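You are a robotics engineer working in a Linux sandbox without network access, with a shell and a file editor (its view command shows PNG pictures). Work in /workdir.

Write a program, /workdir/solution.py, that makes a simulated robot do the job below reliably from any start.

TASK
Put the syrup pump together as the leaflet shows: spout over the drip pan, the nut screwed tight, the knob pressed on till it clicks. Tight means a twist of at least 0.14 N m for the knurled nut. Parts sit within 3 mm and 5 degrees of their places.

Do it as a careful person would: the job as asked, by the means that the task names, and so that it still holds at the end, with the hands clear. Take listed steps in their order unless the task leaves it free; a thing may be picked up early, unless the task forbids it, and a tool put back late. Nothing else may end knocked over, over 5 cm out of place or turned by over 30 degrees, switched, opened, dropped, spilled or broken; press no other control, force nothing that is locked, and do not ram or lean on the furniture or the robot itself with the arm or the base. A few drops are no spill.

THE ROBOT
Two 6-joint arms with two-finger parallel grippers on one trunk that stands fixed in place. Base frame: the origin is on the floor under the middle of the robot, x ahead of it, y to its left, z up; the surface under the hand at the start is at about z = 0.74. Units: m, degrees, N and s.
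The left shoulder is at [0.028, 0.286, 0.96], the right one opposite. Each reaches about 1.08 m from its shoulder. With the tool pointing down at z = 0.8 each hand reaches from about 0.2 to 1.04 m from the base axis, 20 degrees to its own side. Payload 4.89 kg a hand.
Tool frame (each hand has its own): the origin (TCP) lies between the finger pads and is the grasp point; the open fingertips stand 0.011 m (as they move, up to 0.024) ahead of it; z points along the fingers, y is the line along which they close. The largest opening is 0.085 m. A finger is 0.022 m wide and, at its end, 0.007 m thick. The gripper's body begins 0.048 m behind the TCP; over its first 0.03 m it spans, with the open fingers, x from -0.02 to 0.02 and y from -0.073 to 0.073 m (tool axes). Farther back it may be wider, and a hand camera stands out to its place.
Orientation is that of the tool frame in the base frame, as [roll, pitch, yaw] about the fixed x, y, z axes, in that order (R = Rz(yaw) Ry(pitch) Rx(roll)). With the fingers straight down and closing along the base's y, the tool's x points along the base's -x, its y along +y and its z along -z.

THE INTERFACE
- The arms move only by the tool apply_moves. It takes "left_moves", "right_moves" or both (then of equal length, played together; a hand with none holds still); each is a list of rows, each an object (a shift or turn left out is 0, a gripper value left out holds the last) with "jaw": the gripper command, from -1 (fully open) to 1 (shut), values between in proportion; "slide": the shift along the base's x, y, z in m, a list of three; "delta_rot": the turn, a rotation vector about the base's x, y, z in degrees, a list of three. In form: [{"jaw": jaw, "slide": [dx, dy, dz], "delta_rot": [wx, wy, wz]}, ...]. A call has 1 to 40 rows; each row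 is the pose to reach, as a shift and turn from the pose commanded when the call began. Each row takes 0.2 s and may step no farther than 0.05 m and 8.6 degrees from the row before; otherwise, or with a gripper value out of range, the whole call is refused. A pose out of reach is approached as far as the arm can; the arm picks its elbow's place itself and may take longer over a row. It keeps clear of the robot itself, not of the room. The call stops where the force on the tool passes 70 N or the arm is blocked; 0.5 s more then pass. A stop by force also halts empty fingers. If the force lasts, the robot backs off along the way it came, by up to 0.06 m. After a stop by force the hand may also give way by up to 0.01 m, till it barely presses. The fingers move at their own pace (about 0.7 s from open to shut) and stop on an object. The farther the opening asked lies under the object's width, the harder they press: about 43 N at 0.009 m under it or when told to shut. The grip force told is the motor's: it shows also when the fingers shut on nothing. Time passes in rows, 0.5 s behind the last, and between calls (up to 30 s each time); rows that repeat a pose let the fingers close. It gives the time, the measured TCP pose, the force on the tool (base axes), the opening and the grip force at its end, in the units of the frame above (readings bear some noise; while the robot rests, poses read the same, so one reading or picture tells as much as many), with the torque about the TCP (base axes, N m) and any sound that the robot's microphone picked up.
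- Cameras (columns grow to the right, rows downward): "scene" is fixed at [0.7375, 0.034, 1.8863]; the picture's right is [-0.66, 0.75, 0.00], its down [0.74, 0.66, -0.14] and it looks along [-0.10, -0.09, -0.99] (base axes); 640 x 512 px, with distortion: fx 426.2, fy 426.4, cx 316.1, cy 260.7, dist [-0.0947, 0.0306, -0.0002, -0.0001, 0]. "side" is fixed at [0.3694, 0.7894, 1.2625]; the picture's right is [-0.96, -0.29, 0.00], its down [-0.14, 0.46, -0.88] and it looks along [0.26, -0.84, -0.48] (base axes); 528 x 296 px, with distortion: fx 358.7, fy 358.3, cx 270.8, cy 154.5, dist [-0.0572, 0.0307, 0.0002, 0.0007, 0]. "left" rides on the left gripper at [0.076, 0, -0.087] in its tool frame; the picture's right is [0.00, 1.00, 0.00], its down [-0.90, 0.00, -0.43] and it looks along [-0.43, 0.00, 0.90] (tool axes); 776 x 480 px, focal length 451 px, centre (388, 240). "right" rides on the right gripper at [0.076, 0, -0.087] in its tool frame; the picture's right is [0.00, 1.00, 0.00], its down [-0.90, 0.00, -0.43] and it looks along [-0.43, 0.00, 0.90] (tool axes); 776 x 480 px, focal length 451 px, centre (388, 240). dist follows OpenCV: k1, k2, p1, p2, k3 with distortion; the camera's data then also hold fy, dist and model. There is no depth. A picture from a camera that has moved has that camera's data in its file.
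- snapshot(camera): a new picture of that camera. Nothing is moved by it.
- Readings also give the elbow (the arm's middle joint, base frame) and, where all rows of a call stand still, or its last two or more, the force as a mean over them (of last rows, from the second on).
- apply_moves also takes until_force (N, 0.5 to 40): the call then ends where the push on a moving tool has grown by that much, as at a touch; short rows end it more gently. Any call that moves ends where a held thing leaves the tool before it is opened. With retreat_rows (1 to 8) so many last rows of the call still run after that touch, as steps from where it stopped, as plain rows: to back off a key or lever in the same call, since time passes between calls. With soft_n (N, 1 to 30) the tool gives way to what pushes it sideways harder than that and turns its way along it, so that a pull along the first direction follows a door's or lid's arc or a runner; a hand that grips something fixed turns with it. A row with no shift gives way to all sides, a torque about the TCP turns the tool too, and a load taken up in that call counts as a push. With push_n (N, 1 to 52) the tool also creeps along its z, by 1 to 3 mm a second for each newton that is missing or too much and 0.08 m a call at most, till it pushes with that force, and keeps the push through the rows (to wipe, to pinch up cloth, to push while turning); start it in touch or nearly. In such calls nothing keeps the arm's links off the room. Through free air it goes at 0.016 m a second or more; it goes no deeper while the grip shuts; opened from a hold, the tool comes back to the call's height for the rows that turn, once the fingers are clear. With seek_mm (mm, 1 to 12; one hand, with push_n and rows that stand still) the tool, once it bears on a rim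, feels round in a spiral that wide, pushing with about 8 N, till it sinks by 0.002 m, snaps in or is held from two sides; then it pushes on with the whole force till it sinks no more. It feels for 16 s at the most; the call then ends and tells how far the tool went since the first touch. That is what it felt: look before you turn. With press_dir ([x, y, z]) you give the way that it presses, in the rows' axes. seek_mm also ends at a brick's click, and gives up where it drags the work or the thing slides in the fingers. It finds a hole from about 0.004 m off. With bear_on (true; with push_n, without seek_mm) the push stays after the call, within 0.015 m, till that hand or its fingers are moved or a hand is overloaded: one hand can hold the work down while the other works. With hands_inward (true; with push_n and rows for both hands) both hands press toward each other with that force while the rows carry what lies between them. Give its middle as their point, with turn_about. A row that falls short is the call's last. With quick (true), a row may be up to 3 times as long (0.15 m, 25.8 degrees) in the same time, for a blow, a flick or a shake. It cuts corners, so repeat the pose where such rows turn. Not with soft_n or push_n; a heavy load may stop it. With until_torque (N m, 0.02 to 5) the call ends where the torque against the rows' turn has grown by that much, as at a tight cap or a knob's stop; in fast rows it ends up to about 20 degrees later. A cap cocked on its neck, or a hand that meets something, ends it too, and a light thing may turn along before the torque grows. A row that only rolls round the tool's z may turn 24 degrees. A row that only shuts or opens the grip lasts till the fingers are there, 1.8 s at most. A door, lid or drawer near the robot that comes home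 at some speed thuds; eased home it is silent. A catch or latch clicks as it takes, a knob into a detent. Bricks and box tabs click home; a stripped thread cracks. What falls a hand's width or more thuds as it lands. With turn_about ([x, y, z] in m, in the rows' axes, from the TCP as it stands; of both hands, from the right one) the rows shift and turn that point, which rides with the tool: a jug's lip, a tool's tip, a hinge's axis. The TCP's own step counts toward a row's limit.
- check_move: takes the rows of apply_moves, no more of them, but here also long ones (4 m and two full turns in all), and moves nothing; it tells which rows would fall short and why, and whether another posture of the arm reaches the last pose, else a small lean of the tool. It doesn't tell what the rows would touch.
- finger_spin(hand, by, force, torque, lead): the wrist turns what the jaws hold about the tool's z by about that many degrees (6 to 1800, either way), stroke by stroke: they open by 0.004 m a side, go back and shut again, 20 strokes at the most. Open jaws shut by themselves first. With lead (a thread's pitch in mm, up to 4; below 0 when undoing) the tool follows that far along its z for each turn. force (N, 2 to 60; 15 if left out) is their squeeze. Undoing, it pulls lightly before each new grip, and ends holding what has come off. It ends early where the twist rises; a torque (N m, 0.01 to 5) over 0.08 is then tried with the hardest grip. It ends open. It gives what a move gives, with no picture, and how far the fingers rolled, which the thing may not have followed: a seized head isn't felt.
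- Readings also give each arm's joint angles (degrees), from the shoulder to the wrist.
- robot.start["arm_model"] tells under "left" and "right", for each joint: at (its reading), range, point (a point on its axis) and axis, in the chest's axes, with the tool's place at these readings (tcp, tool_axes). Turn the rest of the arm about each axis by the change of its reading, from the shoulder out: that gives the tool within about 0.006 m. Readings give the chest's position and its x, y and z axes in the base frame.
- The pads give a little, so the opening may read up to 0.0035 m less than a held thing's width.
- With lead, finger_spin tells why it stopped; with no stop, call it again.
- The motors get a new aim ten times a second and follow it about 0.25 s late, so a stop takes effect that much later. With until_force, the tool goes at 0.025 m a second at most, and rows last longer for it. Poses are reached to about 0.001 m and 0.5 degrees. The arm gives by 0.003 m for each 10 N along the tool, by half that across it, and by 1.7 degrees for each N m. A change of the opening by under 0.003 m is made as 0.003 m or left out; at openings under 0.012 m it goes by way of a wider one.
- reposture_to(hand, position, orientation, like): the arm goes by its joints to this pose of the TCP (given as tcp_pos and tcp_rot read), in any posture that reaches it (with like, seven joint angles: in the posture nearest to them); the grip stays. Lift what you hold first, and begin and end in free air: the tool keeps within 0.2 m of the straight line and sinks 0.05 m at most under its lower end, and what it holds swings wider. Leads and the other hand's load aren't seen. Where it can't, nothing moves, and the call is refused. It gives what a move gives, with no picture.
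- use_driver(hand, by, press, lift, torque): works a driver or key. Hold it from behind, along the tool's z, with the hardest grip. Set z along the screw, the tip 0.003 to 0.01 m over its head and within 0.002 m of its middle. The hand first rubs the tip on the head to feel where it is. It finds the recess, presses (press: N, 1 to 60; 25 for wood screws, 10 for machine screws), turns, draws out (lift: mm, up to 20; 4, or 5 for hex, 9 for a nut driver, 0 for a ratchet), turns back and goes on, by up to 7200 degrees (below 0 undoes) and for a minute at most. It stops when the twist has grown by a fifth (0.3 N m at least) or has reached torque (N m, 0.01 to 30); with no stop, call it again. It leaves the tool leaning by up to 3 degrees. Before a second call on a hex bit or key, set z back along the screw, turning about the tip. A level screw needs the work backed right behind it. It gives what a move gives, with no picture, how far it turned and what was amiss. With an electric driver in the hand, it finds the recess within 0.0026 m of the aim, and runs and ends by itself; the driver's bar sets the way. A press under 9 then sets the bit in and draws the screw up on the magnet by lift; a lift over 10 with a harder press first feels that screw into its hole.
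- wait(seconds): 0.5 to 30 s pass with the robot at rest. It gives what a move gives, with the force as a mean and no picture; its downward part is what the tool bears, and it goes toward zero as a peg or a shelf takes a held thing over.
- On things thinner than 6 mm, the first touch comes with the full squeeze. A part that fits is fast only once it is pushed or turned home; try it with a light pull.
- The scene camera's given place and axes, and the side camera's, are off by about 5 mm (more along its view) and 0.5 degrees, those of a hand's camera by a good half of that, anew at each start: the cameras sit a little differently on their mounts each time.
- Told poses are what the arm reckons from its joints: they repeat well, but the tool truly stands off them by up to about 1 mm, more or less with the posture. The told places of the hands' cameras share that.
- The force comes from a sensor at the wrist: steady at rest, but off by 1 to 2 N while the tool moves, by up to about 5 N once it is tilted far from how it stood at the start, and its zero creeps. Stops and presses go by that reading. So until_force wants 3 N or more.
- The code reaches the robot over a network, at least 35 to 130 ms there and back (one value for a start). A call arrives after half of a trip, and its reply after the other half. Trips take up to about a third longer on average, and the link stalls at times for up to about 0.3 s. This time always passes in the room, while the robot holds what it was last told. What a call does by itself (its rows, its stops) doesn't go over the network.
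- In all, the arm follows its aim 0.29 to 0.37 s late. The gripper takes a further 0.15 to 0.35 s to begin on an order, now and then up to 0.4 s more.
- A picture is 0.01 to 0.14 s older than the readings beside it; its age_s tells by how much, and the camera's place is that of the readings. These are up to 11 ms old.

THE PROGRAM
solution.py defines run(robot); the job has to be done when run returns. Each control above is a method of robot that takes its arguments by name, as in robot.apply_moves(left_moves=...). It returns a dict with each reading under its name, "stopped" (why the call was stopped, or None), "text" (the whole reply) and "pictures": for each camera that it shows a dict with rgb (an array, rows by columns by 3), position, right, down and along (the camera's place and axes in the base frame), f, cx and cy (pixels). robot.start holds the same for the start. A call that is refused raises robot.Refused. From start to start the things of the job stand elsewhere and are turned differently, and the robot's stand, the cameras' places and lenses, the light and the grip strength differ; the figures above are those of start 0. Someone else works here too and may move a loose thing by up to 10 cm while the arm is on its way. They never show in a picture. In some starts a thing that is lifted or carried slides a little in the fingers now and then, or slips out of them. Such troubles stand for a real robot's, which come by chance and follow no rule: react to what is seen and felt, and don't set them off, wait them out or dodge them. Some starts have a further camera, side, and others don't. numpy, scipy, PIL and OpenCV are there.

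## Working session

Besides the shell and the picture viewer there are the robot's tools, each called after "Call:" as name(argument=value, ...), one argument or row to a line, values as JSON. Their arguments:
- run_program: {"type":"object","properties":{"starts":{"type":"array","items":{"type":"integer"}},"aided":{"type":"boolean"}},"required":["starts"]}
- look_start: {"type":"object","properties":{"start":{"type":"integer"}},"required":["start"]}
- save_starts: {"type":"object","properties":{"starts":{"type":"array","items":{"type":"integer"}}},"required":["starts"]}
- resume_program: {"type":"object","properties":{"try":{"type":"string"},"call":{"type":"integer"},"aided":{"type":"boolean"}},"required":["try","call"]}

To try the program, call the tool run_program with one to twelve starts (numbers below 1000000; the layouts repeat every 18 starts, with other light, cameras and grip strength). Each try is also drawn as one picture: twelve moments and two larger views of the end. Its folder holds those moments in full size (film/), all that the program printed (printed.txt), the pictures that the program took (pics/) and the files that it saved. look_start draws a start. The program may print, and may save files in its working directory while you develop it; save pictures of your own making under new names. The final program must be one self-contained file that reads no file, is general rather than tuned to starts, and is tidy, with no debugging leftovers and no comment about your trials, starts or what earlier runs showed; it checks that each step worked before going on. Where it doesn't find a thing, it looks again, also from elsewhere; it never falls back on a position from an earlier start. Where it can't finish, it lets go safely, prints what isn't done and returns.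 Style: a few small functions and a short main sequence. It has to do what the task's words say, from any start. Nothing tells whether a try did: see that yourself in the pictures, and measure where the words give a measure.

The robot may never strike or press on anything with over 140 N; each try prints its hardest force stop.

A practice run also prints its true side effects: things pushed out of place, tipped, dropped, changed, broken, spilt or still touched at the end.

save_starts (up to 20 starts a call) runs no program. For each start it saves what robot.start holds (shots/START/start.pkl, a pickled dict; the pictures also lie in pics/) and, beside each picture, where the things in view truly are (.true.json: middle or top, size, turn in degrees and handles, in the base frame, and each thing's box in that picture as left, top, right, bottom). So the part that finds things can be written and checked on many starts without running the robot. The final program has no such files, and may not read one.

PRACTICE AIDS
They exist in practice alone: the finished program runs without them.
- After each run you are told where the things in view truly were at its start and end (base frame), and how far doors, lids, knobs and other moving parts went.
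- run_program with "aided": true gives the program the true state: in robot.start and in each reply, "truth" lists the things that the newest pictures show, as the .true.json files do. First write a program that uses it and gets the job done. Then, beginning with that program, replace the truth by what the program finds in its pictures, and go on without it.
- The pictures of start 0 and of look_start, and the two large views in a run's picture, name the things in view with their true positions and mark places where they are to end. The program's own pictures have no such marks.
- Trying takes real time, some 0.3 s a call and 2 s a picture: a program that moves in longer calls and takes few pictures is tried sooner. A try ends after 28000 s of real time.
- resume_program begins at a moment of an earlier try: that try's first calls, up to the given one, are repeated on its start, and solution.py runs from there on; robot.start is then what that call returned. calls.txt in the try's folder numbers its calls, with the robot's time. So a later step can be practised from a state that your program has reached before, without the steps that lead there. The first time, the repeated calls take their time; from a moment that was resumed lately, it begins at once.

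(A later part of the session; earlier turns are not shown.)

```bash
cd /workdir; cat src/p3*.py src/p4*.py
```

```text
# ---------------------------------------------------------------- the arms

DOWN = frame(turn=Y * 180)
STAND_OFF = frame(-Z * 0.06)
CAMERA = frame((0.0755, 0, -0.0867), -Y * 25.52) @ frame(turn=Z * 90)
LIMITS = np.array([(-100, 62), (-60, 105), (14, 158), (-60, 265), (20, 160), (-168, 168)]).T
PADS = Shape(*[box((10.9, 11), (44.43 * s, 49.39 * s), (-26.1, 7.83)) for s in (-1, 1)])
SHOULDERS = Shape(box((-200, 270), 1200, (850, 1050), step=500))
SPARE = 12  # mm by which the fingers open wider than what they take
GIVE = (0.3, 0.3, 0.45)  # mm by which the arm yields to each newton
Load = namedtuple("Load", "name pose origin")


class Mishap(Exception):
    """A step went wrong, and has to be tried afresh."""


class Dropped(Mishap):
    """A part has slipped out of the fingers."""


def fingertip(width):
    """How far the fingertips stand ahead of the TCP at an opening, both in mm."""
    return np.sqrt(57.15 ** 2 - (width / 2 - 5.4) ** 2) - 32.4


@lru_cache(None)
def hand_shape(width, whole=True):
    tip, half = fingertip(max(width - SPARE, 0)), width / 2
    fingers = [box(x, (side * half, side * (half + y)), (tip - back, tip - front), step=7)
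               for x, y, back, front in ((22, 7, 38, 0), (22, 13, 38, 6), (30, 31, 62, 38))
               for side in (-1, 1)]
    palm = [box(39, 126 + width / 4, (-92, -48), step=9), rod(-220, -90, 78, step=20),
            box((-58, 95), 34, (-120, -82), step=9)]
    return Shape(*fingers, *(palm if whole else []))


def mount_error(view, tool):
    """How a hand's camera truly sits, from the light strips on the pads of the open fingers."""
    rims = [((y, z), (y + 1.6 * way, z)) for y, way in ((45.2, -1), (48.6, 1)) for z in range(-24, 4, 3)]
    rims += [((y, -25.1), (y, -27.1)) for y in np.linspace(45.5, 48.5, 10)]
    pairs = np.array([[(11, y * side, z) for y, z in pair] for pair in rims for side in (-1, 1)])
    shifts = np.mgrid[-8:8:0.7, -8:8:0.7, -12:12:0.7].reshape(3, -1).T
    tones = view.sample(view.tone[..., 1], put(tool, (pairs + shifts[:, None, None]) * MM))
    guess = tool @ frame(shifts[np.minimum(tones[0] - tones[1], 0.8).mean(0).argmax()] * MM)
    seen = fit([view], PADS, guess, (1, 1, 1, 0.05, 0.05, 0.05), (3, 2, 1.5, 1, 1)).pose
    return inv(view.pose) @ tool @ inv(seen) @ view.pose


class Arm:
    """One arm: where it can go, how it gets there and what its camera sees."""

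    def __init__(self, robot, name):
        self.robot, self.name, self.side = robot, name, 1 if name == "right" else -1
        self.reply, self.width, self.load, self.heard, self.tare = robot.start, 85, None, "", 0
        self.mount = mount_error(View(robot.start["pictures"][name]), self.pose)
        self.home = frame((0.3, -0.65 * self.side, 1.12), -Z * 30 * self.side) @ DOWN

    def links(self, q):
        """The frames of the shoulder, the elbow, the three wrist joints and the tool."""
        s = self.side
        frames = [frame((0.06, -0.42 * s, 0.96), Z * s * q[0]) @ frame(Y * s * 0.007, Y * q[1])]
        for link in (frame(Z * 0.425, Y * q[2]), frame(Z * 0.392, -Y * q[3]),
                     frame(Y * s * 0.127, X * s * (90 - q[4])), frame(X * 0.1) @ DOWN,
                     frame(Z * 0.2421, Z * s * q[5])):
            frames.append(frames[-1] @ link)
        return np.array(frames)

    def joints(self, pose):
        """The joint angles for a pose; one out of reach is drawn in toward the shoulder."""
        s, (x, y, z, tcp) = self.side, pose[:3].T
        wrist = tcp - 0.2421 * z - (0.06, -0.42 * s, 0.96)
        heading = np.arctan2(wrist[1], wrist[0]) - s * np.arcsin(min(1, 0.134 / norm(wrist[:2])))
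        out, across = frame(turn=Z * np.degrees(heading))[:3, :2].T
        link = unit(np.cross(z, across))
        far, high = (wrist - 0.1 * link) @ out, (wrist - 0.1 * link)[2]
        far = min(far, np.sqrt(max(0.811 ** 2 - high ** 2, 0)))
        elbow = np.arccos(np.clip((far ** 2 + high ** 2 - 0.334289) / 0.3332, -1, 1))
        lift = np.arctan2(far, high) - np.arctan2(np.sin(elbow), 0.425 / 0.392 + np.cos(elbow))
        return np.degrees([s * heading, lift, elbow, lift + elbow + np.arctan2(link[2], link @ out),
                           np.arccos(s * across @ z), s * np.arctan2(link @ y, -link @ x)])

    def clearance(self, q, things, width, load=None):
        frames = self.links(q)
        points = [hand_shape(width).skin] + ([put(load.pose, SHAPES[load.name].skin)] if load else [])
        limbs = np.vstack(np.linspace(frames[1:4, :3, 3], frames[2:5, :3, 3], 8))
        points = put(frames[-1], np.vstack(points))
        over_table = min(points[:, 2].min(), limbs[:, 2].min() - 0.08) - TABLE
        return min(gap(points, things), gap(limbs, things, 0.065), 4 * over_table)

    def stretch(self, pose):
        """A cost that grows toward the joints' limits, endless where the pose is out of reach."""
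        q = self.joints(pose)
        room = np.minimum(q - LIMITS[0], LIMITS[1] - q)
        return np.inf if room.min() < 0 else (np.maximum(1 - room / 25, 0) ** 2).sum()

    def strain(self, poses, things, width):
        """The cost of the worst of some poses, by reach and by the room left round the hand."""
        cost, room = 0, 1
        for pose in poses:
            cost = max(cost, self.stretch(pose))
            room = min(room, self.clearance(self.joints(pose), things, width)) if cost < np.inf else 0
            if room < 2.5 * MM:
                return np.inf
        return cost + (8 * MM / room) ** 2

    def route(self, start, goal, things, width, load=None):
        """Joint paths up, across and down, crossing at the lowest level that is well clear."""
        high = norm((goal - start)[:2, 3]) > 0.25 and not load
        for level in np.arange(TABLE + 0.2 if high else min(start[2, 3], goal[2, 3]), 1.35, 0.03):
            up, down = [[self.joints(raised(p, h)) for h in np.linspace(0, max(level - p[2, 3], 0), 9)]
                        for p in (start, goal)]
            across = np.linspace(up[-1], down[-1], int(abs(up[-1] - down[-1]).max() / 3) + 2)
            if all(self.clearance(q, things, width, load) > 0.035 for q in across):
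                break
        return up, across, down[::-1]

    def read(self, what):
        return np.array(self.reply[f"{self.name}_{what}"])

    @property
    def pose(self):
        turn = Rotation.from_euler("xyz", self.read("tcp_rot"), degrees=True)
        return frame(self.read("tcp_pos"), turn.as_rotvec(degrees=True))

    @property
    def held(self):
        return self.pose @ self.load.pose

    def holding(self, place, height):
        """The tool's pose that has the load so many mm over a place."""
        return raised(place @ inv(self.load.pose), height * MM)

    @property
    def wrench(self):
        return np.r_[self.read("ft_force"), self.read("moment")] - self.tare

    def send(self, rows, **options):
        """Plays rows; tells whether a touch ended them, and objects if the load has gone."""
        self.reply = self.robot.apply_moves(**{f"{self.name}_moves": rows}, **options)
        self.heard += str(self.reply.get("heard", ""))
        if self.load and self.read("gripper_width") < self.width * MM / 2:
            name = self.load.name
            self.open(self.width + SPARE)
            raise Dropped(f"the {name} left the fingers")
        return bool(self.reply["stopped"])

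    def follow(self, poses, **options):
        for first in range(0, len(poses), 20):
            now = self.pose
            rows = [{"slide": (p - now)[:3, 3].tolist(), "delta_rot": turn_of(p @ inv(now)).tolist()}
                    for p in poses[first:first + 20]]
            if self.send(rows, **options):
                return True
        return False

    def shift(self, goal, step=0.012, **options):
        """Goes straight to a pose; tells whether something stopped the hand."""
        now = self.pose
        way, turn = (goal - now)[:3, 3], turn_of(inv(now) @ goal)
        count = int(max(norm(way) / step, norm(turn) / 5)) + 1
        return self.follow([frame(way * t) @ now @ frame(turn=turn * t)
                            for t in np.arange(1, count + 1) / count], **options)

    def travel(self, goal, things):
        poses, step = [], 0.03 if self.load else 0.042
        for leg in self.route(self.pose, goal, things, self.width, self.load):
            tools = [self.links(q)[-1] for q in leg]
            rows = np.cumsum([0] + [max(norm((b - a)[:3, 3]) / step, norm(turn_of(inv(a) @ b)) / 7.5)
                                    for a, b in zip(tools, tools[1:])])
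            marks = np.linspace(0, rows[-1], int(rows[-1] + 0.95) + 1)[1:]
            path = np.transpose([np.interp(marks, rows, angles) for angles in np.transpose(leg)])
            poses += [self.links(q)[-1] for q in [*path, *path[-1:]]]
        if self.follow(poses):
            raise Mishap(f"the {self.name} arm was stopped: {self.reply['stopped']}")

    def poise(self, goal):
        """Comes down to a pose in short moves, each making good the last one's error."""
        for height in (4, 2, 0):
            self.shift(raised(goal, height * MM))
        self.tare, self.heard = self.tare + self.wrench, ""

    def press(self, floor, most):
        """Presses down in steps, giving way sideways, to a height, a lasting force or a click."""
        heights = [np.inf] * 4
        while self.pose[2, 3] > floor[2, 3] and heights[-1] <= heights[-4] - 0.3 * MM and not self.clicked():
            force, twist = self.wrench[:3], self.wrench[5]
            slide = np.clip((force - Z * most) * GIVE, (-1, -1, -2), 1) * MM
            self.send([{"slide": slide.tolist(), "delta_rot": [0, 0, np.clip(3 * twist, -1, 1)]}])
            if force[2] > 0.7 * most:
                heights.append(self.pose[2, 3])
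        self.send([{"slide": [0, 0, max(self.wrench[2] - 2, 0) * GIVE[2] * MM]}])

    def clicked(self):
        return "snap" in self.heard or "click" in self.heard

    def shut(self):
        """Shuts the fingers and tells how many mm they stay apart."""
        self.send([{"jaw": 1}])
        return self.read("gripper_width") / MM

    def open(self, width):
        self.load, self.width = None, width
        self.send([{"jaw": 1 - 2 * width / 85}])

    def let_go(self):
        self.open(self.width + SPARE if self.load else self.width)
        self.shift(self.pose @ STAND_OFF)

    def look(self):
        self.reply = self.robot.wait(seconds=0.5)
        view = View(self.robot.snapshot(camera=self.name)["pictures"][self.name], self.mount)
        view.screens.append((hand_shape(self.width, whole=False), self.pose, 1.5 * MM))
        return view

    def check_load(self, things):
        """Sees how the part sits between the pads, and tells how many mm it has slid along them."""
        name, guess, pivot = self.load.name, self.held, self.pose @ frame(Z * 0.01)
        pivot[:3, 0] = unit(np.cross(pivot[:3, 1], guess[:3, 2]))
        pivot[:3, 2] = np.cross(pivot[:3, 0], pivot[:3, 1])
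        view, spin = self.look(), 4 if name == "body" else 0.3
        seen = best_of(refit([view], SHAPES[name], guess, (slid, 0.3, slid, 0.3, 2 * slid, spin),
                             screens_of(things), pivot) for slid in (1.5, 6))
        if seen.share < FAINT:
            raise Mishap(f"the {name} sits askew in the fingers")
        self.load = self.load._replace(pose=inv(self.pose) @ seen.pose)
        return norm((seen.pose - guess)[:3, 3]) / MM


# ---------------------------------------------------------------- choosing grips and viewpoints

ALL_ROUND = range(0, 360, 30)
PITCHES = [-8, 8, *range(-180, 180, 15)]
ROOMY = 50  # mm, the opening with which the fingers go round a part in the pump
# Where the pads may take a part: its width there, the point, the ways round, a cost.
HOLDS = {
    "jar": [*[(56, (0, y, z), (90, 270), abs(y) / 38 + (91 - z) / 82)
              for y in (0, -38, 38) for z in (91, 50, 9)],
            *[(3, (0, y, 90), (0, 180), 4) for y in (-48.5, 48.5)],
            *[(3, (x, 0, 90), (90, 270), 3) for x in (-26.5, 26.5)]],
    "body": [(27, (0, -20, z), range(0, 360, 15), cost) for z, cost in ((25, 0), (32, 1), (-30, 0), (-60, 1))],
    "plunger": [(width, (0, 0, z), ALL_ROUND, cost)
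                for width, z, cost in ((12, 97, 0), (12, 84, 0.5), (12, 104, 1), (19, 12, 3))],
    "nut": [(37, (0, 0, z), ALL_ROUND, 0) for z in (13.5, 4.5)],
    "knob": [(39, (0, 0, 17.5), ALL_ROUND, 0)],
}
RESTS = {
    "jar": turns(range(0, 180, 30), (0, 180)) + turns(ALL_ROUND, [90], (0, 90)),
    "body": turns(ALL_ROUND, [79], (0, 180)),
    "plunger": turns(ALL_ROUND, [90]),
    "nut": turns([0], (0, 180)) + turns(ALL_ROUND, [90]),
    "knob": turns([0], (0, 180)) + turns(ALL_ROUND, (58, 80)),
}
Plan = namedtuple("Plan", "cost arm width grip goal")
NO_PLAN = Plan(np.inf, None, None, None, None)


def cheapest(options):
    return sorted(options, key=lambda option: option[0])


def grip_at(point, roll, pitch, width, bite=11):
    """The tool's pose with the fingertips so many mm beyond a point."""
    return (frame(np.multiply(point, MM), Z * roll) @ frame(turn=Y * pitch) @ DOWN
            @ frame(Z * (bite - fingertip(width)) * MM))


@lru_cache(None)
def grips(name):
    """The grips in which only the pads touch the part: cost, width and the tool's pose on it."""
    found = []
    for width, point, rolls, cost in HOLDS[name]:
        skin = hand_shape(width + SPARE).skin
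        swept = np.vstack([skin, skin[skin[:, 2] > -0.04] - Z * 0.03])
        for roll, pitch, bite in product(rolls, PITCHES, (11, 6, 1)):
            grip = grip_at(point, roll, pitch, width, bite)
            if SHAPES[name].gap(put(grip, swept)) > 4 * MM:
                hidden = hand_shape(width, False).hides(put(inv(grip), SHAPES[name].skin), CAMERA[:3, 3])
                found.append((cost + min(abs(pitch) / 30, 2) + (11 - bite) / 3 + 4 * hidden.mean(), width, grip))
    return found


def swept(tool, rise):
    """The poses that the hand passes in coming to a grip and in lifting from it."""
    return [tool, tool @ frame(-Z * 0.025), tool @ STAND_OFF, raised(tool, rise / 2), raised(tool, rise)]


def slant(tool):
    """A cost for a hand that does not point straight down."""
    return 3 * (1 + tool[2, 2]) ** 2 if tool[2, 2] < -0.25 else np.inf


def plan_move(arms, name, things, goals, rise):
    """The best arm and grip for carrying a part to one of some goals, each given with a cost."""
    pose, others, best = things[name], without(things, name), NO_PLAN

    @lru_cache(None)
    def strain(arm, width, rise, *tool):
        return arm.strain(swept(np.reshape(tool, (4, 4)), rise), others, width + SPARE)

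    options = [(cost + slant(pose @ grip), width, grip) for cost, width, grip in grips(name)]
    options = [(cost + extra + slant(goal @ grip), width, grip, goal)
               for cost, width, grip in options if cost < np.inf for extra, goal in goals]
    for cost, width, grip, goal in cheapest(options):
        if cost >= best.cost:
            break
        for arm in arms:
            total = cost + strain(arm, width, 0.05, *(pose @ grip).round(5).flat)
            if total < best.cost:
                total += strain(arm, width, rise, *(goal @ grip).round(5).flat)
                best = cheapest([best, Plan(total, arm, width, grip, goal)])[0]
    return best


def plan_strokes(arms, place, things):
    """The best arm and the longest run of grips for working round an upright axis, clockwise."""
    options = [(np.inf, None, [])]
    for arm, pitch in product(arms, (0, -8, 8, -16, 16, -25, 25)):
        run = []
        for roll in range(720, 0, -8):
            tool = place @ grip_at((0, 0, 0), roll, pitch, ROOMY - SPARE)
            if run and abs(arm.joints(tool) - arm.joints(run[-1])).max() > 30:
                run = []
            run = [*run, tool] if arm.strain([tool, raised(tool, 0.01)], things, ROOMY) < 1.5 else []
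            if len(run) > 8:
                options.append((100 / len(run) + arm.stretch(run[len(run) // 2]) + abs(pitch) / 10, arm, run))
    cost, arm, run = cheapest(options)[0]
    if cost == np.inf:
        raise Mishap("no hand gets at the top of the pump")
    return arm, run


def viewpoints(arms, name, things):
    """Arm and pose for each of two views of a thing; none if it is out of reach."""
    shape, pose, options = SHAPES[name], things[name], [(np.inf, [])]
    edges, screens = put(pose, shape.edges[::5, :3]), screens_of(without(things, name))
    for arm, heading, lean, distance in product(arms, ALL_ROUND, (0, 20, 35), (0.2, 0.27, 0.36)):
        camera = frame(put(pose, shape.middle), Z * heading) @ frame(turn=-Y * lean) @ DOWN @ CAMERA
        tool = camera @ frame((0, 0.02, -distance - shape.radius)) @ inv(CAMERA)
        pair = [tool @ frame(Y * side) for side in (-0.08, 0.08)]
        cost = max(map(arm.stretch, pair)) + distance * 5 + lean / 100
        if cost < np.inf and min(arm.clearance(arm.joints(p), things, 85) for p in pair) > 0.04:
            hidden = sum(s.hides(put(inv(at), edges), put(inv(at) @ p, CAMERA[:3, 3])).mean()
                         for s, at, _ in screens for p in pair)
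            way = abs(arm.joints(tool) - arm.joints(arm.pose)).max()
            options.append((cost + 3 * hidden + way / 150, [(arm, p) for p in pair]))
    return cheapest(options)[0][1]
```

```bash
cd /workdir; cat src/p5*.py src/p6*.py
```

```text
# ---------------------------------------------------------------- keeping track of the things

# A part goes `depth` mm into the mouth of its base; the last `tight` mm are a close fit, and
# within the last `safe` mm it may be let go. It is felt in with `touch` N and pressed with `force`.
Step = namedtuple("Step", "base mouth depth tight safe touch force spins")
STEPS = {
    "jar": Step("housing", (0, 0, 90), 70, 70, 40, 6, 8, (0, 180)),
    "body": Step("jar", (0, 0, 100), 84.4, 6, 3, 6, 6, [0]),
    "plunger": Step("body", (0, -20, 44.7), 64.7, 64.7, 59, 17, 25, ALL_ROUND),
    "nut": Step("plunger", (0, 0, 115), 62, 48, 40, 5, 3, ALL_ROUND),
    "knob": Step("plunger", (0, 0, 115), 12, 12, 7, 6, 40, ALL_ROUND),
}


def alike(name, pose):
    """The poses that differ from one only by the part's symmetry."""
    return [pose @ frame(turn=Z * spin) for spin in STEPS[name].spins]


class Bench:
    """The arms, and where each thing was last seen."""

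    def __init__(self, robot):
        self.robot, self.arms = robot, [Arm(robot, "left"), Arm(robot, "right")]
        self.things, self.fitted, self.scene_error, self.scene = {}, [], np.eye(4), None

    def park(self, but=None):
        for arm in self.arms:
            if arm is not but:
                arm.travel(arm.home, self.things)

    def look_from(self, arm, pose):
        self.park(but=arm)
        while arm.clearance(arm.joints(pose), self.things, arm.width, arm.load) < 0.02:
            pose = raised(pose, 0.02)
        arm.travel(pose, self.things)
        return arm.look()

    def overviews(self):
        """Pictures of the table: from the scene camera, then from the hands."""
        self.park()
        self.scene = View(self.robot.snapshot(camera="scene")["pictures"]["scene"])
        self.scene.pose = self.scene_error @ self.scene.pose
        self.scene.screens.append((SHOULDERS, np.eye(4), 0))
        yield self.scene
        for arm, x, y in product(self.arms, (0.35, 0.65), (0.5, 0.15)):
            yield self.look_from(arm, frame((x, -y * arm.side, 1.15)) @ DOWN)

    def survey(self):
        """Keeps what still lies where it was, and seeks the rest."""
        view = next(self.overviews())
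        for name, pose in without(self.things, *self.fitted).items():
            screens = screens_of(without(self.things, name))
            seen = fit([view], SHAPES[name], pose, LEVEL, (5, 3, 2, 1.5, 1), screens)
            if seen.share < FAINT or norm((seen.pose - pose)[:3, 3]) > 0.015:
                del self.things[name]
        for name in without(SHAPES, *self.things):
            for pose in guesses(view, name, self.things)[:1]:
                self.things[name] = pose

    def close_views(self, name, pose):
        self.things[name] = pose
        try:
            return [self.look_from(*where) for where in viewpoints(self.arms, name, self.things)]
        finally:
            del self.things[name]

    def remeasure(self, views, names, slack):
        for name in names:
            seen = refit(views, SHAPES[name], self.things[name], np.minimum(slack, LOOKS[name].slack),
                         screens_of(without(self.things, name)))
            if seen.share > (FAINT if name in self.fitted else LIKELY):
                self.things[name] = seen.pose

    def sightings(self, name, known):
        """Follows one lead after another, and gives what close views show at each."""
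        fresh = (pose for view in self.overviews() for pose in guesses(view, name, self.things))
        tried = []
        for lead in chain(known, fresh):
            spot = under(name, lead)
            if all(norm(spot - other) > 0.03 for other in tried):
                tried.append(spot)
                views = self.close_views(name, lead)
                yield recognise(views, name, spot, self.things), views

    def locate(self, name):
        """Measures a thing and its neighbours from near by."""
        known, found = [self.things.pop(name)] if name in self.things else [], []
        for match, views in islice(self.sightings(name, known), 6):
            if match.score > 0.7 * LOOKS[name].sure:
                found.append((-match.score, match.pose, views))
            if match.score > LOOKS[name].sure:
                break
        if not found:
            raise Mishap(f"the {name} is nowhere to be seen")
        _, pose, views = cheapest(found)[0]
        near = [other for other, place in without(self.things, *self.fitted).items()
                if gap(pose[None, :3, 3], {other: place}, 0.15) < 0]
        self.things[name] = pose
        self.remeasure(views, near, 6)

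    def get_bearings(self):
        """Measures the housing, by it how far the scene camera is off, and then the stand."""
        self.survey()
        rough = self.things.get("housing")
        self.locate("housing")
        self.fitted = ["housing"]
        if rough is not None and norm((self.things["housing"] - rough)[:3, 3]) < 0.04:
            self.scene_error = frame((self.things["housing"] - rough)[:3, 3])
        self.things = {"housing": self.things["housing"]}
        self.survey()
        with suppress(Mishap):
            self.locate("stand")

    def seat(self, name):
        step = STEPS[name]
        mouth = put(self.things[step.base], np.multiply(step.mouth, MM))
        sunk = step.depth * MM + SHAPES[name].skin[:, 2].min()
        return frame(mouth - Z * sunk, Z * turn_of(self.things["housing"]))

    def height(self, name):
        """How many mm a part stands over its seat; endless unless it is in line with it."""
        if name not in self.things:
            return np.inf
        off = inv(self.seat(name)) @ self.things[name]
        if norm(off[:2, 3]) > 6 * MM or off[2, 2] < 0.98 or off[2, 3] > STEPS[name].depth * MM:
            return np.inf
        return np.inf if name == "body" and off[0, 0] < 0.995 else off[2, 3] / MM

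    def inspect(self, name):
        """Looks whether a part is in the pump, and tells how many mm it stands over its seat."""
        self.things.pop(name, None)
        depth = STEPS[name].depth * MM
        views = self.close_views(name, raised(self.seat(name), depth))
        poses = [raised(self.seat(name), height) for height in np.arange(0, depth, 0.01)]
        seen = best_of(refit(views, SHAPES[name], pose, (2, 2, 4, 2.5, 2.5, 1), screens_of(self.things), pose)
                       for pose in poses)
        if seen.share > LIKELY:
            self.things[name] = seen.pose
            self.remeasure(views, [STEPS[name].base], (2, 2, 1, 0.2, 0.2, 1))
        return self.height(name)

    def sight(self, arm, pose):
        """Measures the pump with the hand that carries the next part, looking past that part."""
        views = []
        for side in (-0.08, 0.08):
            views.append(self.look_from(arm, pose @ frame(Y * side)))
            views[-1].screens.append((SHAPES[arm.load.name], arm.held, 3 * MM))
        self.remeasure(views, [STEPS[arm.load.name].base], (2, 2, 1, 0.2, 0.2, 1))

    def in_the_way(self, name):
        """The loose parts that lie over a part or over its seat."""
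        def room(pose, other, heights):
            path = np.vstack([put(raised(pose, height), SHAPES[name].skin) for height in heights])
            return gap(path, {other: self.things[other]})
        pose, lift = self.things[name], np.arange(0, 0.2, 0.004)
        return [other for other in without(self.things, name, "leaflet", "stand", *self.fitted)
                if room(self.seat(name), other, lift) < 3 * MM
                or room(pose, other, lift) < min(room(pose, other, [0]), 0) - 2 * MM]

    def free_spot(self, name):
        """A handy place on the table with room all round."""
        skins = [put(pose, SHAPES[other].skin) for other, pose in without(self.things, name).items()]
        room = KDTree(np.vstack(skins)[:, :2]).query(WORKTOP[:, :2])[0]
        off_table = (self.scene.sample(self.scene.table(), WORKTOP) == 0) | ~self.scene.shows(WORKTOP)
        room = np.minimum(room, KDTree(WORKTOP[off_table]).query(WORKTOP)[0] + 0.04)
        way = norm(WORKTOP - under(name, self.things[name]), axis=1)
        return WORKTOP[np.argmax(np.minimum(room, 0.19) - way / 20 - abs(WORKTOP[:, 0] - 0.55) / 8)]

    def plan_fitting(self, name, things):
        seats = [(0, seat) for seat in alike(name, self.seat(name))]
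        return plan_move(self.arms, name, things, seats, (STEPS[name].depth + 10) * MM)

    def plan_aside(self, name):
        """A move to a free place, where the part lies as well as can be for fitting it later."""
        spot, goals = self.free_spot(name), []
        for place in (resting(SHAPES[name], turn, spot) for turn in RESTS[name]):
            later = self.plan_fitting(name, {**self.things, name: place}).cost if self.due(name) else 0
            cost = min(later, 30 - 10 * place[2, 2]) + 2 * place[0, 2]
            goals += [(cost, goal) for goal in alike(name, place)]
        return plan_move(self.arms, name, self.things, goals, 0.05)

    def due(self, name):
        return STEPS[name].base in self.fitted


# ---------------------------------------------------------------- the work

TIGHT = 0.28  # N m, twice the least twist asked for
SEATED = 3.5  # mm
ATTEMPTS = 10
DOWNWARD = {"press_dir": [0, 0, -1]}


def take(bench, name, plan):
    """Picks a part up, after a last look that it is still there."""
    arm, pose = plan.arm, bench.things[name]
    bench.park(but=arm)
    arm.open(plan.width + SPARE)
    arm.travel(pose @ plan.grip @ STAND_OFF, bench.things)
    seen = refit([arm.look()], SHAPES[name], pose, (1.5, 1.5, 0.3, 0.3, 0.3, 1),
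                 screens_of(without(bench.things, name)))
    if seen.share < FAINT or norm((seen.pose - pose)[:3, 3]) > 6 * MM:
        raise Mishap(f"the {name} has been moved")
    tool = seen.pose @ plan.grip
    arm.shift(tool @ frame(-Z * 0.05))
    if arm.shift(tool, 4 * MM, until_force=5) or abs(arm.shut() - plan.width) > 2.5:
        arm.let_go()
        raise Mishap(f"the fingers missed the {name}")
    arm.width, arm.load = plan.width, Load(name, inv(plan.grip), tool)
    del bench.things[name]
    arm.shift(frame((pose[:3, 2] if pose[2, 2] > 0.95 else Z) * 0.025) @ tool, 5 * MM)
    arm.shift(raised(arm.pose, 0.025))
    arm.check_load(bench.things)


def put_down(bench, arm, tool):
    """Lowers the part in a hand till it stands, and lets it go."""
    arm.travel(raised(tool, 0.04), bench.things)
    arm.shift(raised(tool, -0.01), 3 * MM, until_force=4)
    release(bench, arm)


def release(bench, arm):
    bench.things[arm.load.name] = arm.held
    arm.let_go()


def straighten(arm, seat):
    """Swings a long part upright, about its foot in the hole."""
    foot = raised(seat, (arm.held - seat)[2, 3])
    lean = np.degrees(np.cross((arm.held - foot)[:3, 3], Z) / (arm.pose - foot)[2, 3])
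    tool = displaced(arm.pose, frame(foot[:3, 3]), np.r_[0, 0, 0, lean])
    arm.shift(tool)
    arm.load = arm.load._replace(pose=inv(tool) @ foot)


def lower(bench, arm, seat, step):
    """Feels the held part into its seat; tells whether it is in far enough to be let go."""
    def height():
        return (arm.held - seat)[2, 3] / MM

    arm.check_load(bench.things)
    arm.shift(arm.holding(seat, step.depth + 8))
    if arm.shift(arm.holding(seat, step.tight + 8), 4 * MM, until_force=5):
        return False
    for _ in range(3):
        arm.poise(arm.holding(seat, step.tight + 4))
        if arm.check_load(bench.things) < 1.5:
            break
    arm.press(arm.holding(seat, step.tight - 7), step.touch)
    if height() > max(step.tight - 5, step.safe):
        arm.send([{"slide": [0, 0, 0]}] * 2, push_n=step.touch + 3, seek_mm=4, **DOWNWARD)
        if arm.load.name == "plunger" and height() < step.safe:
            straighten(arm, seat)
    arm.shift(raised(arm.pose, -max(height() - 3, 0) * MM), 2 * MM, until_force=step.touch)
    return height() < step.safe


def insert(bench, name, plan):
    """Lines the held part up with its seat, lowers it and presses it home."""
    arm, step, spin = plan.arm, STEPS[name], inv(bench.seat(name)) @ plan.goal
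    for _ in range(4):
        bench.sight(arm, arm.holding(plan.goal, step.depth + 45))
        seat = bench.seat(name) @ spin
        if arm.strain([arm.holding(seat, step.depth)], {}, arm.width) == np.inf:
            break
        arm.travel(arm.holding(seat, step.depth + 20), bench.things)
        if lower(bench, arm, seat, step):
            arm.press(arm.holding(seat, -3), step.force)
            return release(bench, arm)
        arm.shift(raised(arm.pose, (step.depth + 15) * MM - (arm.held - seat)[2, 3]), 4 * MM)
    raise Mishap(f"the {name} does not go in")


@contextmanager
def hand_round(bench, name, height):
    """Keeps open fingers round a part in the pump; gives the arm and its run of grips there."""
    place = frame(bench.things[name][:3, 3] + Z * height * MM)
    arm, run = plan_strokes(bench.arms, place, without(bench.things, name, "plunger"))
    bench.park(but=arm)
    arm.open(ROOMY)
    arm.travel(run[0] @ STAND_OFF, bench.things)
    try:
        if arm.shift(run[0], 4 * MM, until_force=5):
            raise Mishap(f"the fingers missed the {name}")
        yield arm, run
    finally:
        arm.let_go()


def stroke(arm, axis, angle):
    """Turns the nut clockwise by up to an angle; tells whether it has come tight."""
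    slack = arm.read("moment")[2]
    if abs(arm.shut() - 37.5) > 2.5:
        raise Mishap("the fingers missed the nut")
    about = {"turn_about": [*(axis - arm.pose[:2, 3]), 0]}
    rows = [{"delta_rot": [0, 0, -turn]} for turn in range(8, angle - 23, 8)]
    if arm.send(rows, push_n=5, until_torque=0.15, **about, **DOWNWARD):
        for _ in range(9):
            arm.send([{"delta_rot": [0, 0, -3]}], **about)
            if arm.read("moment")[2] - slack > TIGHT:
                return True
    return False


def screw(bench):
    """Screws the nut down, stroke by stroke; tells whether it has come tight."""
    with hand_round(bench, "nut", 12) as (arm, run):
        for _ in range(2500 // (8 * len(run) - 32)):
            if stroke(arm, bench.things["nut"][:2, 3], 8 * len(run) - 8):
                return True
            arm.open(ROOMY)
            sunk = arm.pose[2, 3] - run[0][2, 3]
            turned = np.argmin([abs(arm.joints(tool) - arm.joints(arm.pose)).max() for tool in run])
            arm.follow([raised(tool, sunk) for tool in run[turned::-1]])
    return False


def push_home(bench, name):
    """Centres a part that stands proud by gripping it from two sides in turn, and presses it down."""
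    with hand_round(bench, name, HOLDS[name][0][1][2]) as (arm, run):
        arm.shut()
        arm.open(ROOMY)
        arm.follow(run[:12])
        arm.poise(run[:12][-1])
        arm.shut()
        arm.press(raised(arm.pose, -(bench.height(name) + 4) * MM), STEPS[name].force + 10)
    return True


def next_move(bench, name):
    """The part to move now, and how: to its seat if that can be done, or else something aside."""
    movers = bench.in_the_way(name)
    if not movers:
        plan = bench.plan_fitting(name, bench.things)
        if plan.arm:
            return name, plan, True
        loose = [other for other in without(bench.things, name, *bench.fitted) if other in STEPS]
        movers = [other for other in loose if bench.plan_fitting(name, without(bench.things, other)).arm]
        skin = put(bench.things[name], SHAPES[name].skin)
        movers += [name, *(other for other in loose if gap(skin, {other: bench.things[other]}) < 0.05)]
    for mover in movers:
        if mover != name:
            bench.locate(mover)
        plan = bench.plan_aside(mover)
        if plan.arm:
            return mover, plan, False
    raise Mishap(f"no hand gets at the {name}")


def fetch(bench, name):
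    """Fits a loose part, or first moves what hinders that; tells whether it went to the pump."""
    bench.survey()
    bench.locate(name)
    mover, plan, to_seat = next_move(bench, name)
    take(bench, mover, plan)
    if to_seat:
        with suppress(Dropped):  # it may have fallen into its seat, which is looked at next
            insert(bench, name, plan)
    else:
        put_down(bench, plan.arm, plan.goal @ plan.grip)
    return to_seat


def advance(bench, name):
    """Does the next thing that a part needs; tells whether it is now seen to be fitted."""
    if bench.height(name) > (SEATED if name in ("jar", "body") else STEPS[name].depth):
        if not fetch(bench, name):
            return False
        fast = name != "nut"
    else:
        fast = screw(bench) if name == "nut" else push_home(bench, name)
    if name == "knob":
        fast = any(arm.clicked() for arm in bench.arms)
    return bool(bench.inspect(name) < SEATED and fast)


def free_hands(bench):
    for arm in bench.arms:
        if arm.load:
            put_down(bench, arm, arm.load.origin)


def persist(bench, action, *arguments):
    """Repeats an action, with the hands emptied first, till it tells that it is done."""
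    for _ in range(ATTEMPTS):
        try:
            free_hands(bench)
            if action(bench, *arguments) is not False:
                return True
        except (Mishap, bench.robot.Refused) as trouble:
            print("Trying again:", trouble)
    return False


def run(robot):
    bench = Bench(robot)
    if persist(bench, Bench.get_bearings):
        for name in STEPS:
            if not persist(bench, advance, name):
                break
            bench.fitted.append(name)
    persist(bench, Bench.park)
    missing = without(STEPS, *bench.fitted)
    print(f"Not fitted: {', '.join(missing)}." if missing else "The pump is put together.")
```

```bash
cd /workdir; cat dev/build.sh dev/brief.sh dev/tr.sh dev/ed.py; cat dev/trace.py dev/logwrap.py; ls dev runs | head -120
```

```text
cd /workdir; cat src/p[1-9]*.py dev/trace.py dev/logwrap.py > solution.py; python3 -c "import solution" && wc -l src/*.py | tail -1; rm -rf __pycache__
for d in /workdir/runs/$1; do echo "== $(basename $d)"; grep -E "PLAN|Trying|SEEK|STOPPED|HEARD|SHORT|REFUSED|lower False|\] inspect|calls|Not fitted" $d/trace.txt | grep -v "it sank and" | sed -E "s/the (left|right) tool went since the first touch//; s/stopped in row//" | cut -c1-${2:-130}; done
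awk -v a=$2 -v b=$3 '{ if (match($0,/^\[[0-9]+/)) n=substr($0,2,RLENGTH-1)+0; if (n>=a && n<=b) print }' /workdir/runs/$1/trace.txt | tr -s ' ' | cut -c1-${4:-190}
def sub(f,a,b):
    import glob
    f=glob.glob(f'/workdir/src/p{f}*.py')[0] if isinstance(f,int) else f
    s=open(f).read(); assert s.count(a)==1,(f,a,s.count(a)); open(f,'w').write(s.replace(a,b))
def between(f,a,b,new):
    import glob
    f=glob.glob(f'/workdir/src/p{f}*.py')[0]; s=open(f).read(); i=s.index(a); j=s.index(b,i) if b else len(s); open(f,'w').write(s[:i]+new+s[j:])


# ---- dev tracing
FITS=[]; TR={}
_N={'jar':'syrup jar','body':'pump body','plunger':'plunger','nut':'knurled nut','knob':'pump knob','stand':'pump stand'}
def _tl(T): return np.degrees(np.arccos(np.clip(T[2,2],-1,1)))
def _d(n,T):
    t=TR.get(_N.get(n)); c=put(T,SHAPES[n].middle)
    return f"{n} {np.round(c*1000,1)} yaw {np.degrees(np.arctan2(T[1,0],T[0,0])):.1f} tilt {_tl(T):.1f}"+(f" ERR {np.round((c-t['centre'])*1000,1)} yaw {t['yaw']} tilt {t['tilt']}" if t else '')
def _p(*a): print(f"[{len(LOG)-1} {BOT.last['clock']:.0f}s]",*a)
def _wrap(owner,name,before=None,after=None):
    f=owner[name] if isinstance(owner,dict) else getattr(owner,name)
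    def g(*a,**k):
        old=TAG[0]; TAG[0]=name+' '+' '.join(x for x in a if isinstance(x,str))
        if before: before(*a)
        try: r=f(*a,**k)
        finally: TAG[0]=old
        if after: after(r,*a)
        return r
    if isinstance(owner,dict): owner[name]=g
    else: setattr(owner,name,g)
_vi=View.__init__
def _vinit(s,*a,**k): _vi(s,*a,**k); s.call=len(LOG)-1
View.__init__=_vinit
def _name(shape): return next(n for n in SHAPES if SHAPES[n] is shape)
def _refit(m,views,shape,guess,*a):
    n=_name(shape); key=(n,[v.call for v in views]); rec=(key,m.score,m.share,m.pose,[v.pose for v in views],guess)
    if FITS and FITS[-1][0]==key:
        if m.score>FITS[-1][1]: FITS[-1]=rec
    else: FITS.append(rec)
_shown=[0]
def _show(tag):
    def f(r,*a):
        for key,sc,sh,T,_,g in FITS[_shown[0]:]: _p(' ',tag,f'{sc:.1f} sh {sh:.2f} moved {norm((T-g)[:3,3])*1000:.1f}mm {norm(turn_of(inv(g)@T)):.1f}d',_d(key[0],T))
        _shown[0]=len(FITS)
        if isinstance(r,float) and tag=='inspect': _p(tag,a[1:],'->',round(r,1))
    return f
G=globals()
_wrap(G,'refit',after=_refit)
for _n in('locate','inspect','sight'): _wrap(Bench,_n,after=_show(_n))
_wrap(Arm,'check_load',before=lambda *a:_show('pre')(None),after=_show('load'))
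def _plan(r,b,name):
    m,p,s=r; t=b.things[m]@p.grip
    _p('PLAN',m,'seat' if s else 'ASIDE',f'{p.cost:.1f}',p.arm.name,p.width,(put(p.grip,Z*(fingertip(p.width)-11)*MM)*1000).round(),f'lean {180-_tl(t):.0f} {180-_tl(p.goal@p.grip):.0f}')
_wrap(G,'next_move',after=_plan)
def _st(a): return f"tcp {np.round(a.pose[:3,3]*1000,1)} F {a.read('ft_force')} M {a.read('moment')} w {a.read('gripper_width')}"
_n0=[0]
def _pb(a,fl,m): _n0[:]=len(LOG),a.pose
def _pa(r,a,fl,m):
    pk=max((l[2][a.name+'_ft_force'] for l in LOG[_n0[0]:]),key=lambda f:f[2])
    _p(f'  press {m}N steps {len(LOG)-_n0[0]} over floor {(_n0[1]-fl)[2,3]*1000:.1f} -> {(a.pose-fl)[2,3]*1000:.1f} side {((a.pose-_n0[1])[:2,3]*1000).round(1)} peak {pk} end {a.wrench.round(2)}')
_wrap(Arm,'press',before=_pb,after=_pa)
_wrap(G,'lower',after=lambda r,b,a,seat,st:_p('  lower',r,((a.held-seat)[:3,3]*1000).round(1)))
_wrap(G,'stroke',after=lambda r,a,*k:_p('  stroke',r,_st(a),(TR.get('knurled nut') or {}).get('centre')))
np.set_printoptions(suppress=True)


import pickle, time, traceback, builtins
TAG=['']; LOG=[]; _run=run; _F=[]; HOOK=[]
def print(*a):
    if not _F: _F.append(open('trace.txt','w'))
    builtins.print(*a,file=_F[0],flush=True)
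def _pack(o):
    c=dict(o); c['pictures']={n:dict(p,rgb=cv2.imencode('.jpg',p['rgb'],[1,97,cv2.IMWRITE_JPEG_SAMPLING_FACTOR,0x111111])[1]) for n,p in (o.get('pictures') or {}).items()}
    globals().get('TR',{}).update({t['name']:t for t in o.get('truth') or []})
    return c
class _Abort(Exception): pass
class _Robot:
    def __init__(s,r): s.r=r; s.start=r.start; s.Refused=r.Refused; s.last=r.start
    def __getattr__(s,name):
        def f(**k):
            if time.process_time()>1000 or s.last['clock']>2000: raise _Abort()
            for h in HOOK: h(name,k)
            try: o=getattr(s.r,name)(**k)
            except s.Refused as e:
                print('REFUSED',name,e); raise
            if 'left_tcp_pos' in o: s.last=o
            LOG.append((name,k,_pack(o),TAG[0])); n=f'[{len(LOG)-1} {TAG[0]}]'
            if o.get('stopped') and ' asked' not in o['stopped']: print(n,'STOPPED:',o['stopped'][:110])
            if 'seek_mm' in k: print(n,'SEEK',[l for l in o['text'].split('\n') if 'first touch' in l])
            if o.get('heard'): print(n,'HEARD:',o['heard'])
            for l in o.get('text','').split('\n'):
                if 'out of reach' in l: print(n,'SHORT',l[:200])
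            return o
        return f
def run(robot):
    global BOT
    BOT=_Robot(robot); LOG.append(('start',{},_pack(robot.start),''))
    try: _run(BOT)
    except _Abort: print('ABORT')
    finally:
        pickle.dump(LOG,open('log.pkl','wb')); pickle.dump(globals().get('FITS'),open('fits.pkl','wb')); print('calls',len(LOG),'pictures',sum(l[0]=='snapshot' for l in LOG),'clock',BOT.last['clock'],'cpu',round(time.process_time()))
        builtins.print(open('trace.txt').read().split('\n')[-3][:100])
dev:
ba.py
base.py
brief.sh
build.sh
calls.py
collect.py
ed.py
fit1.py
fit2.py
fit3.py
fit4.py
geo.py
kin.py
lib.py
logwrap.py
mech.py
montage.py
moved.py
ov.py
par.pkl
sheet.py
t_drop.py
t_load.py
t_pick.py
t_plan.py
t_vision.py
th0.pkl
th1.pkl
th10.pkl
th12.pkl
th14.pkl
th15.pkl
th17.pkl
th2.pkl
th3.pkl
th4.pkl
th5.pkl
th6.pkl
th8.pkl
th9.pkl
tr.sh
trace.py
util.py
views0.pkl
views1.pkl
views2.pkl
views3.pkl
views4.pkl
views5.pkl
views6.pkl
x.py

runs:
002_start15
003_start0
004_start0
005_start0
006_start0
007_start0
008_start0
009_start0
010_start0
011_start0
012_start19
012_start30
013_start18
013_start20
013_start21
013_start22
013_start23
013_start24
013_start26
013_start27
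013_start28
013_start32
013_start33
013_start35
014_start0
015_start0
016_start0
017_start36
017_start37
017_start39
018_start36
019_start36
020_start36
021_start36
022_start36
023_start36
024_start37
024_start41
024_start43
024_start47
024_start48
024_start51
025_start56
025_start57
025_start58
025_start59
025_start60
025_start62
025_start63
025_start64
025_start67
025_start68
025_start70
025_start71
```

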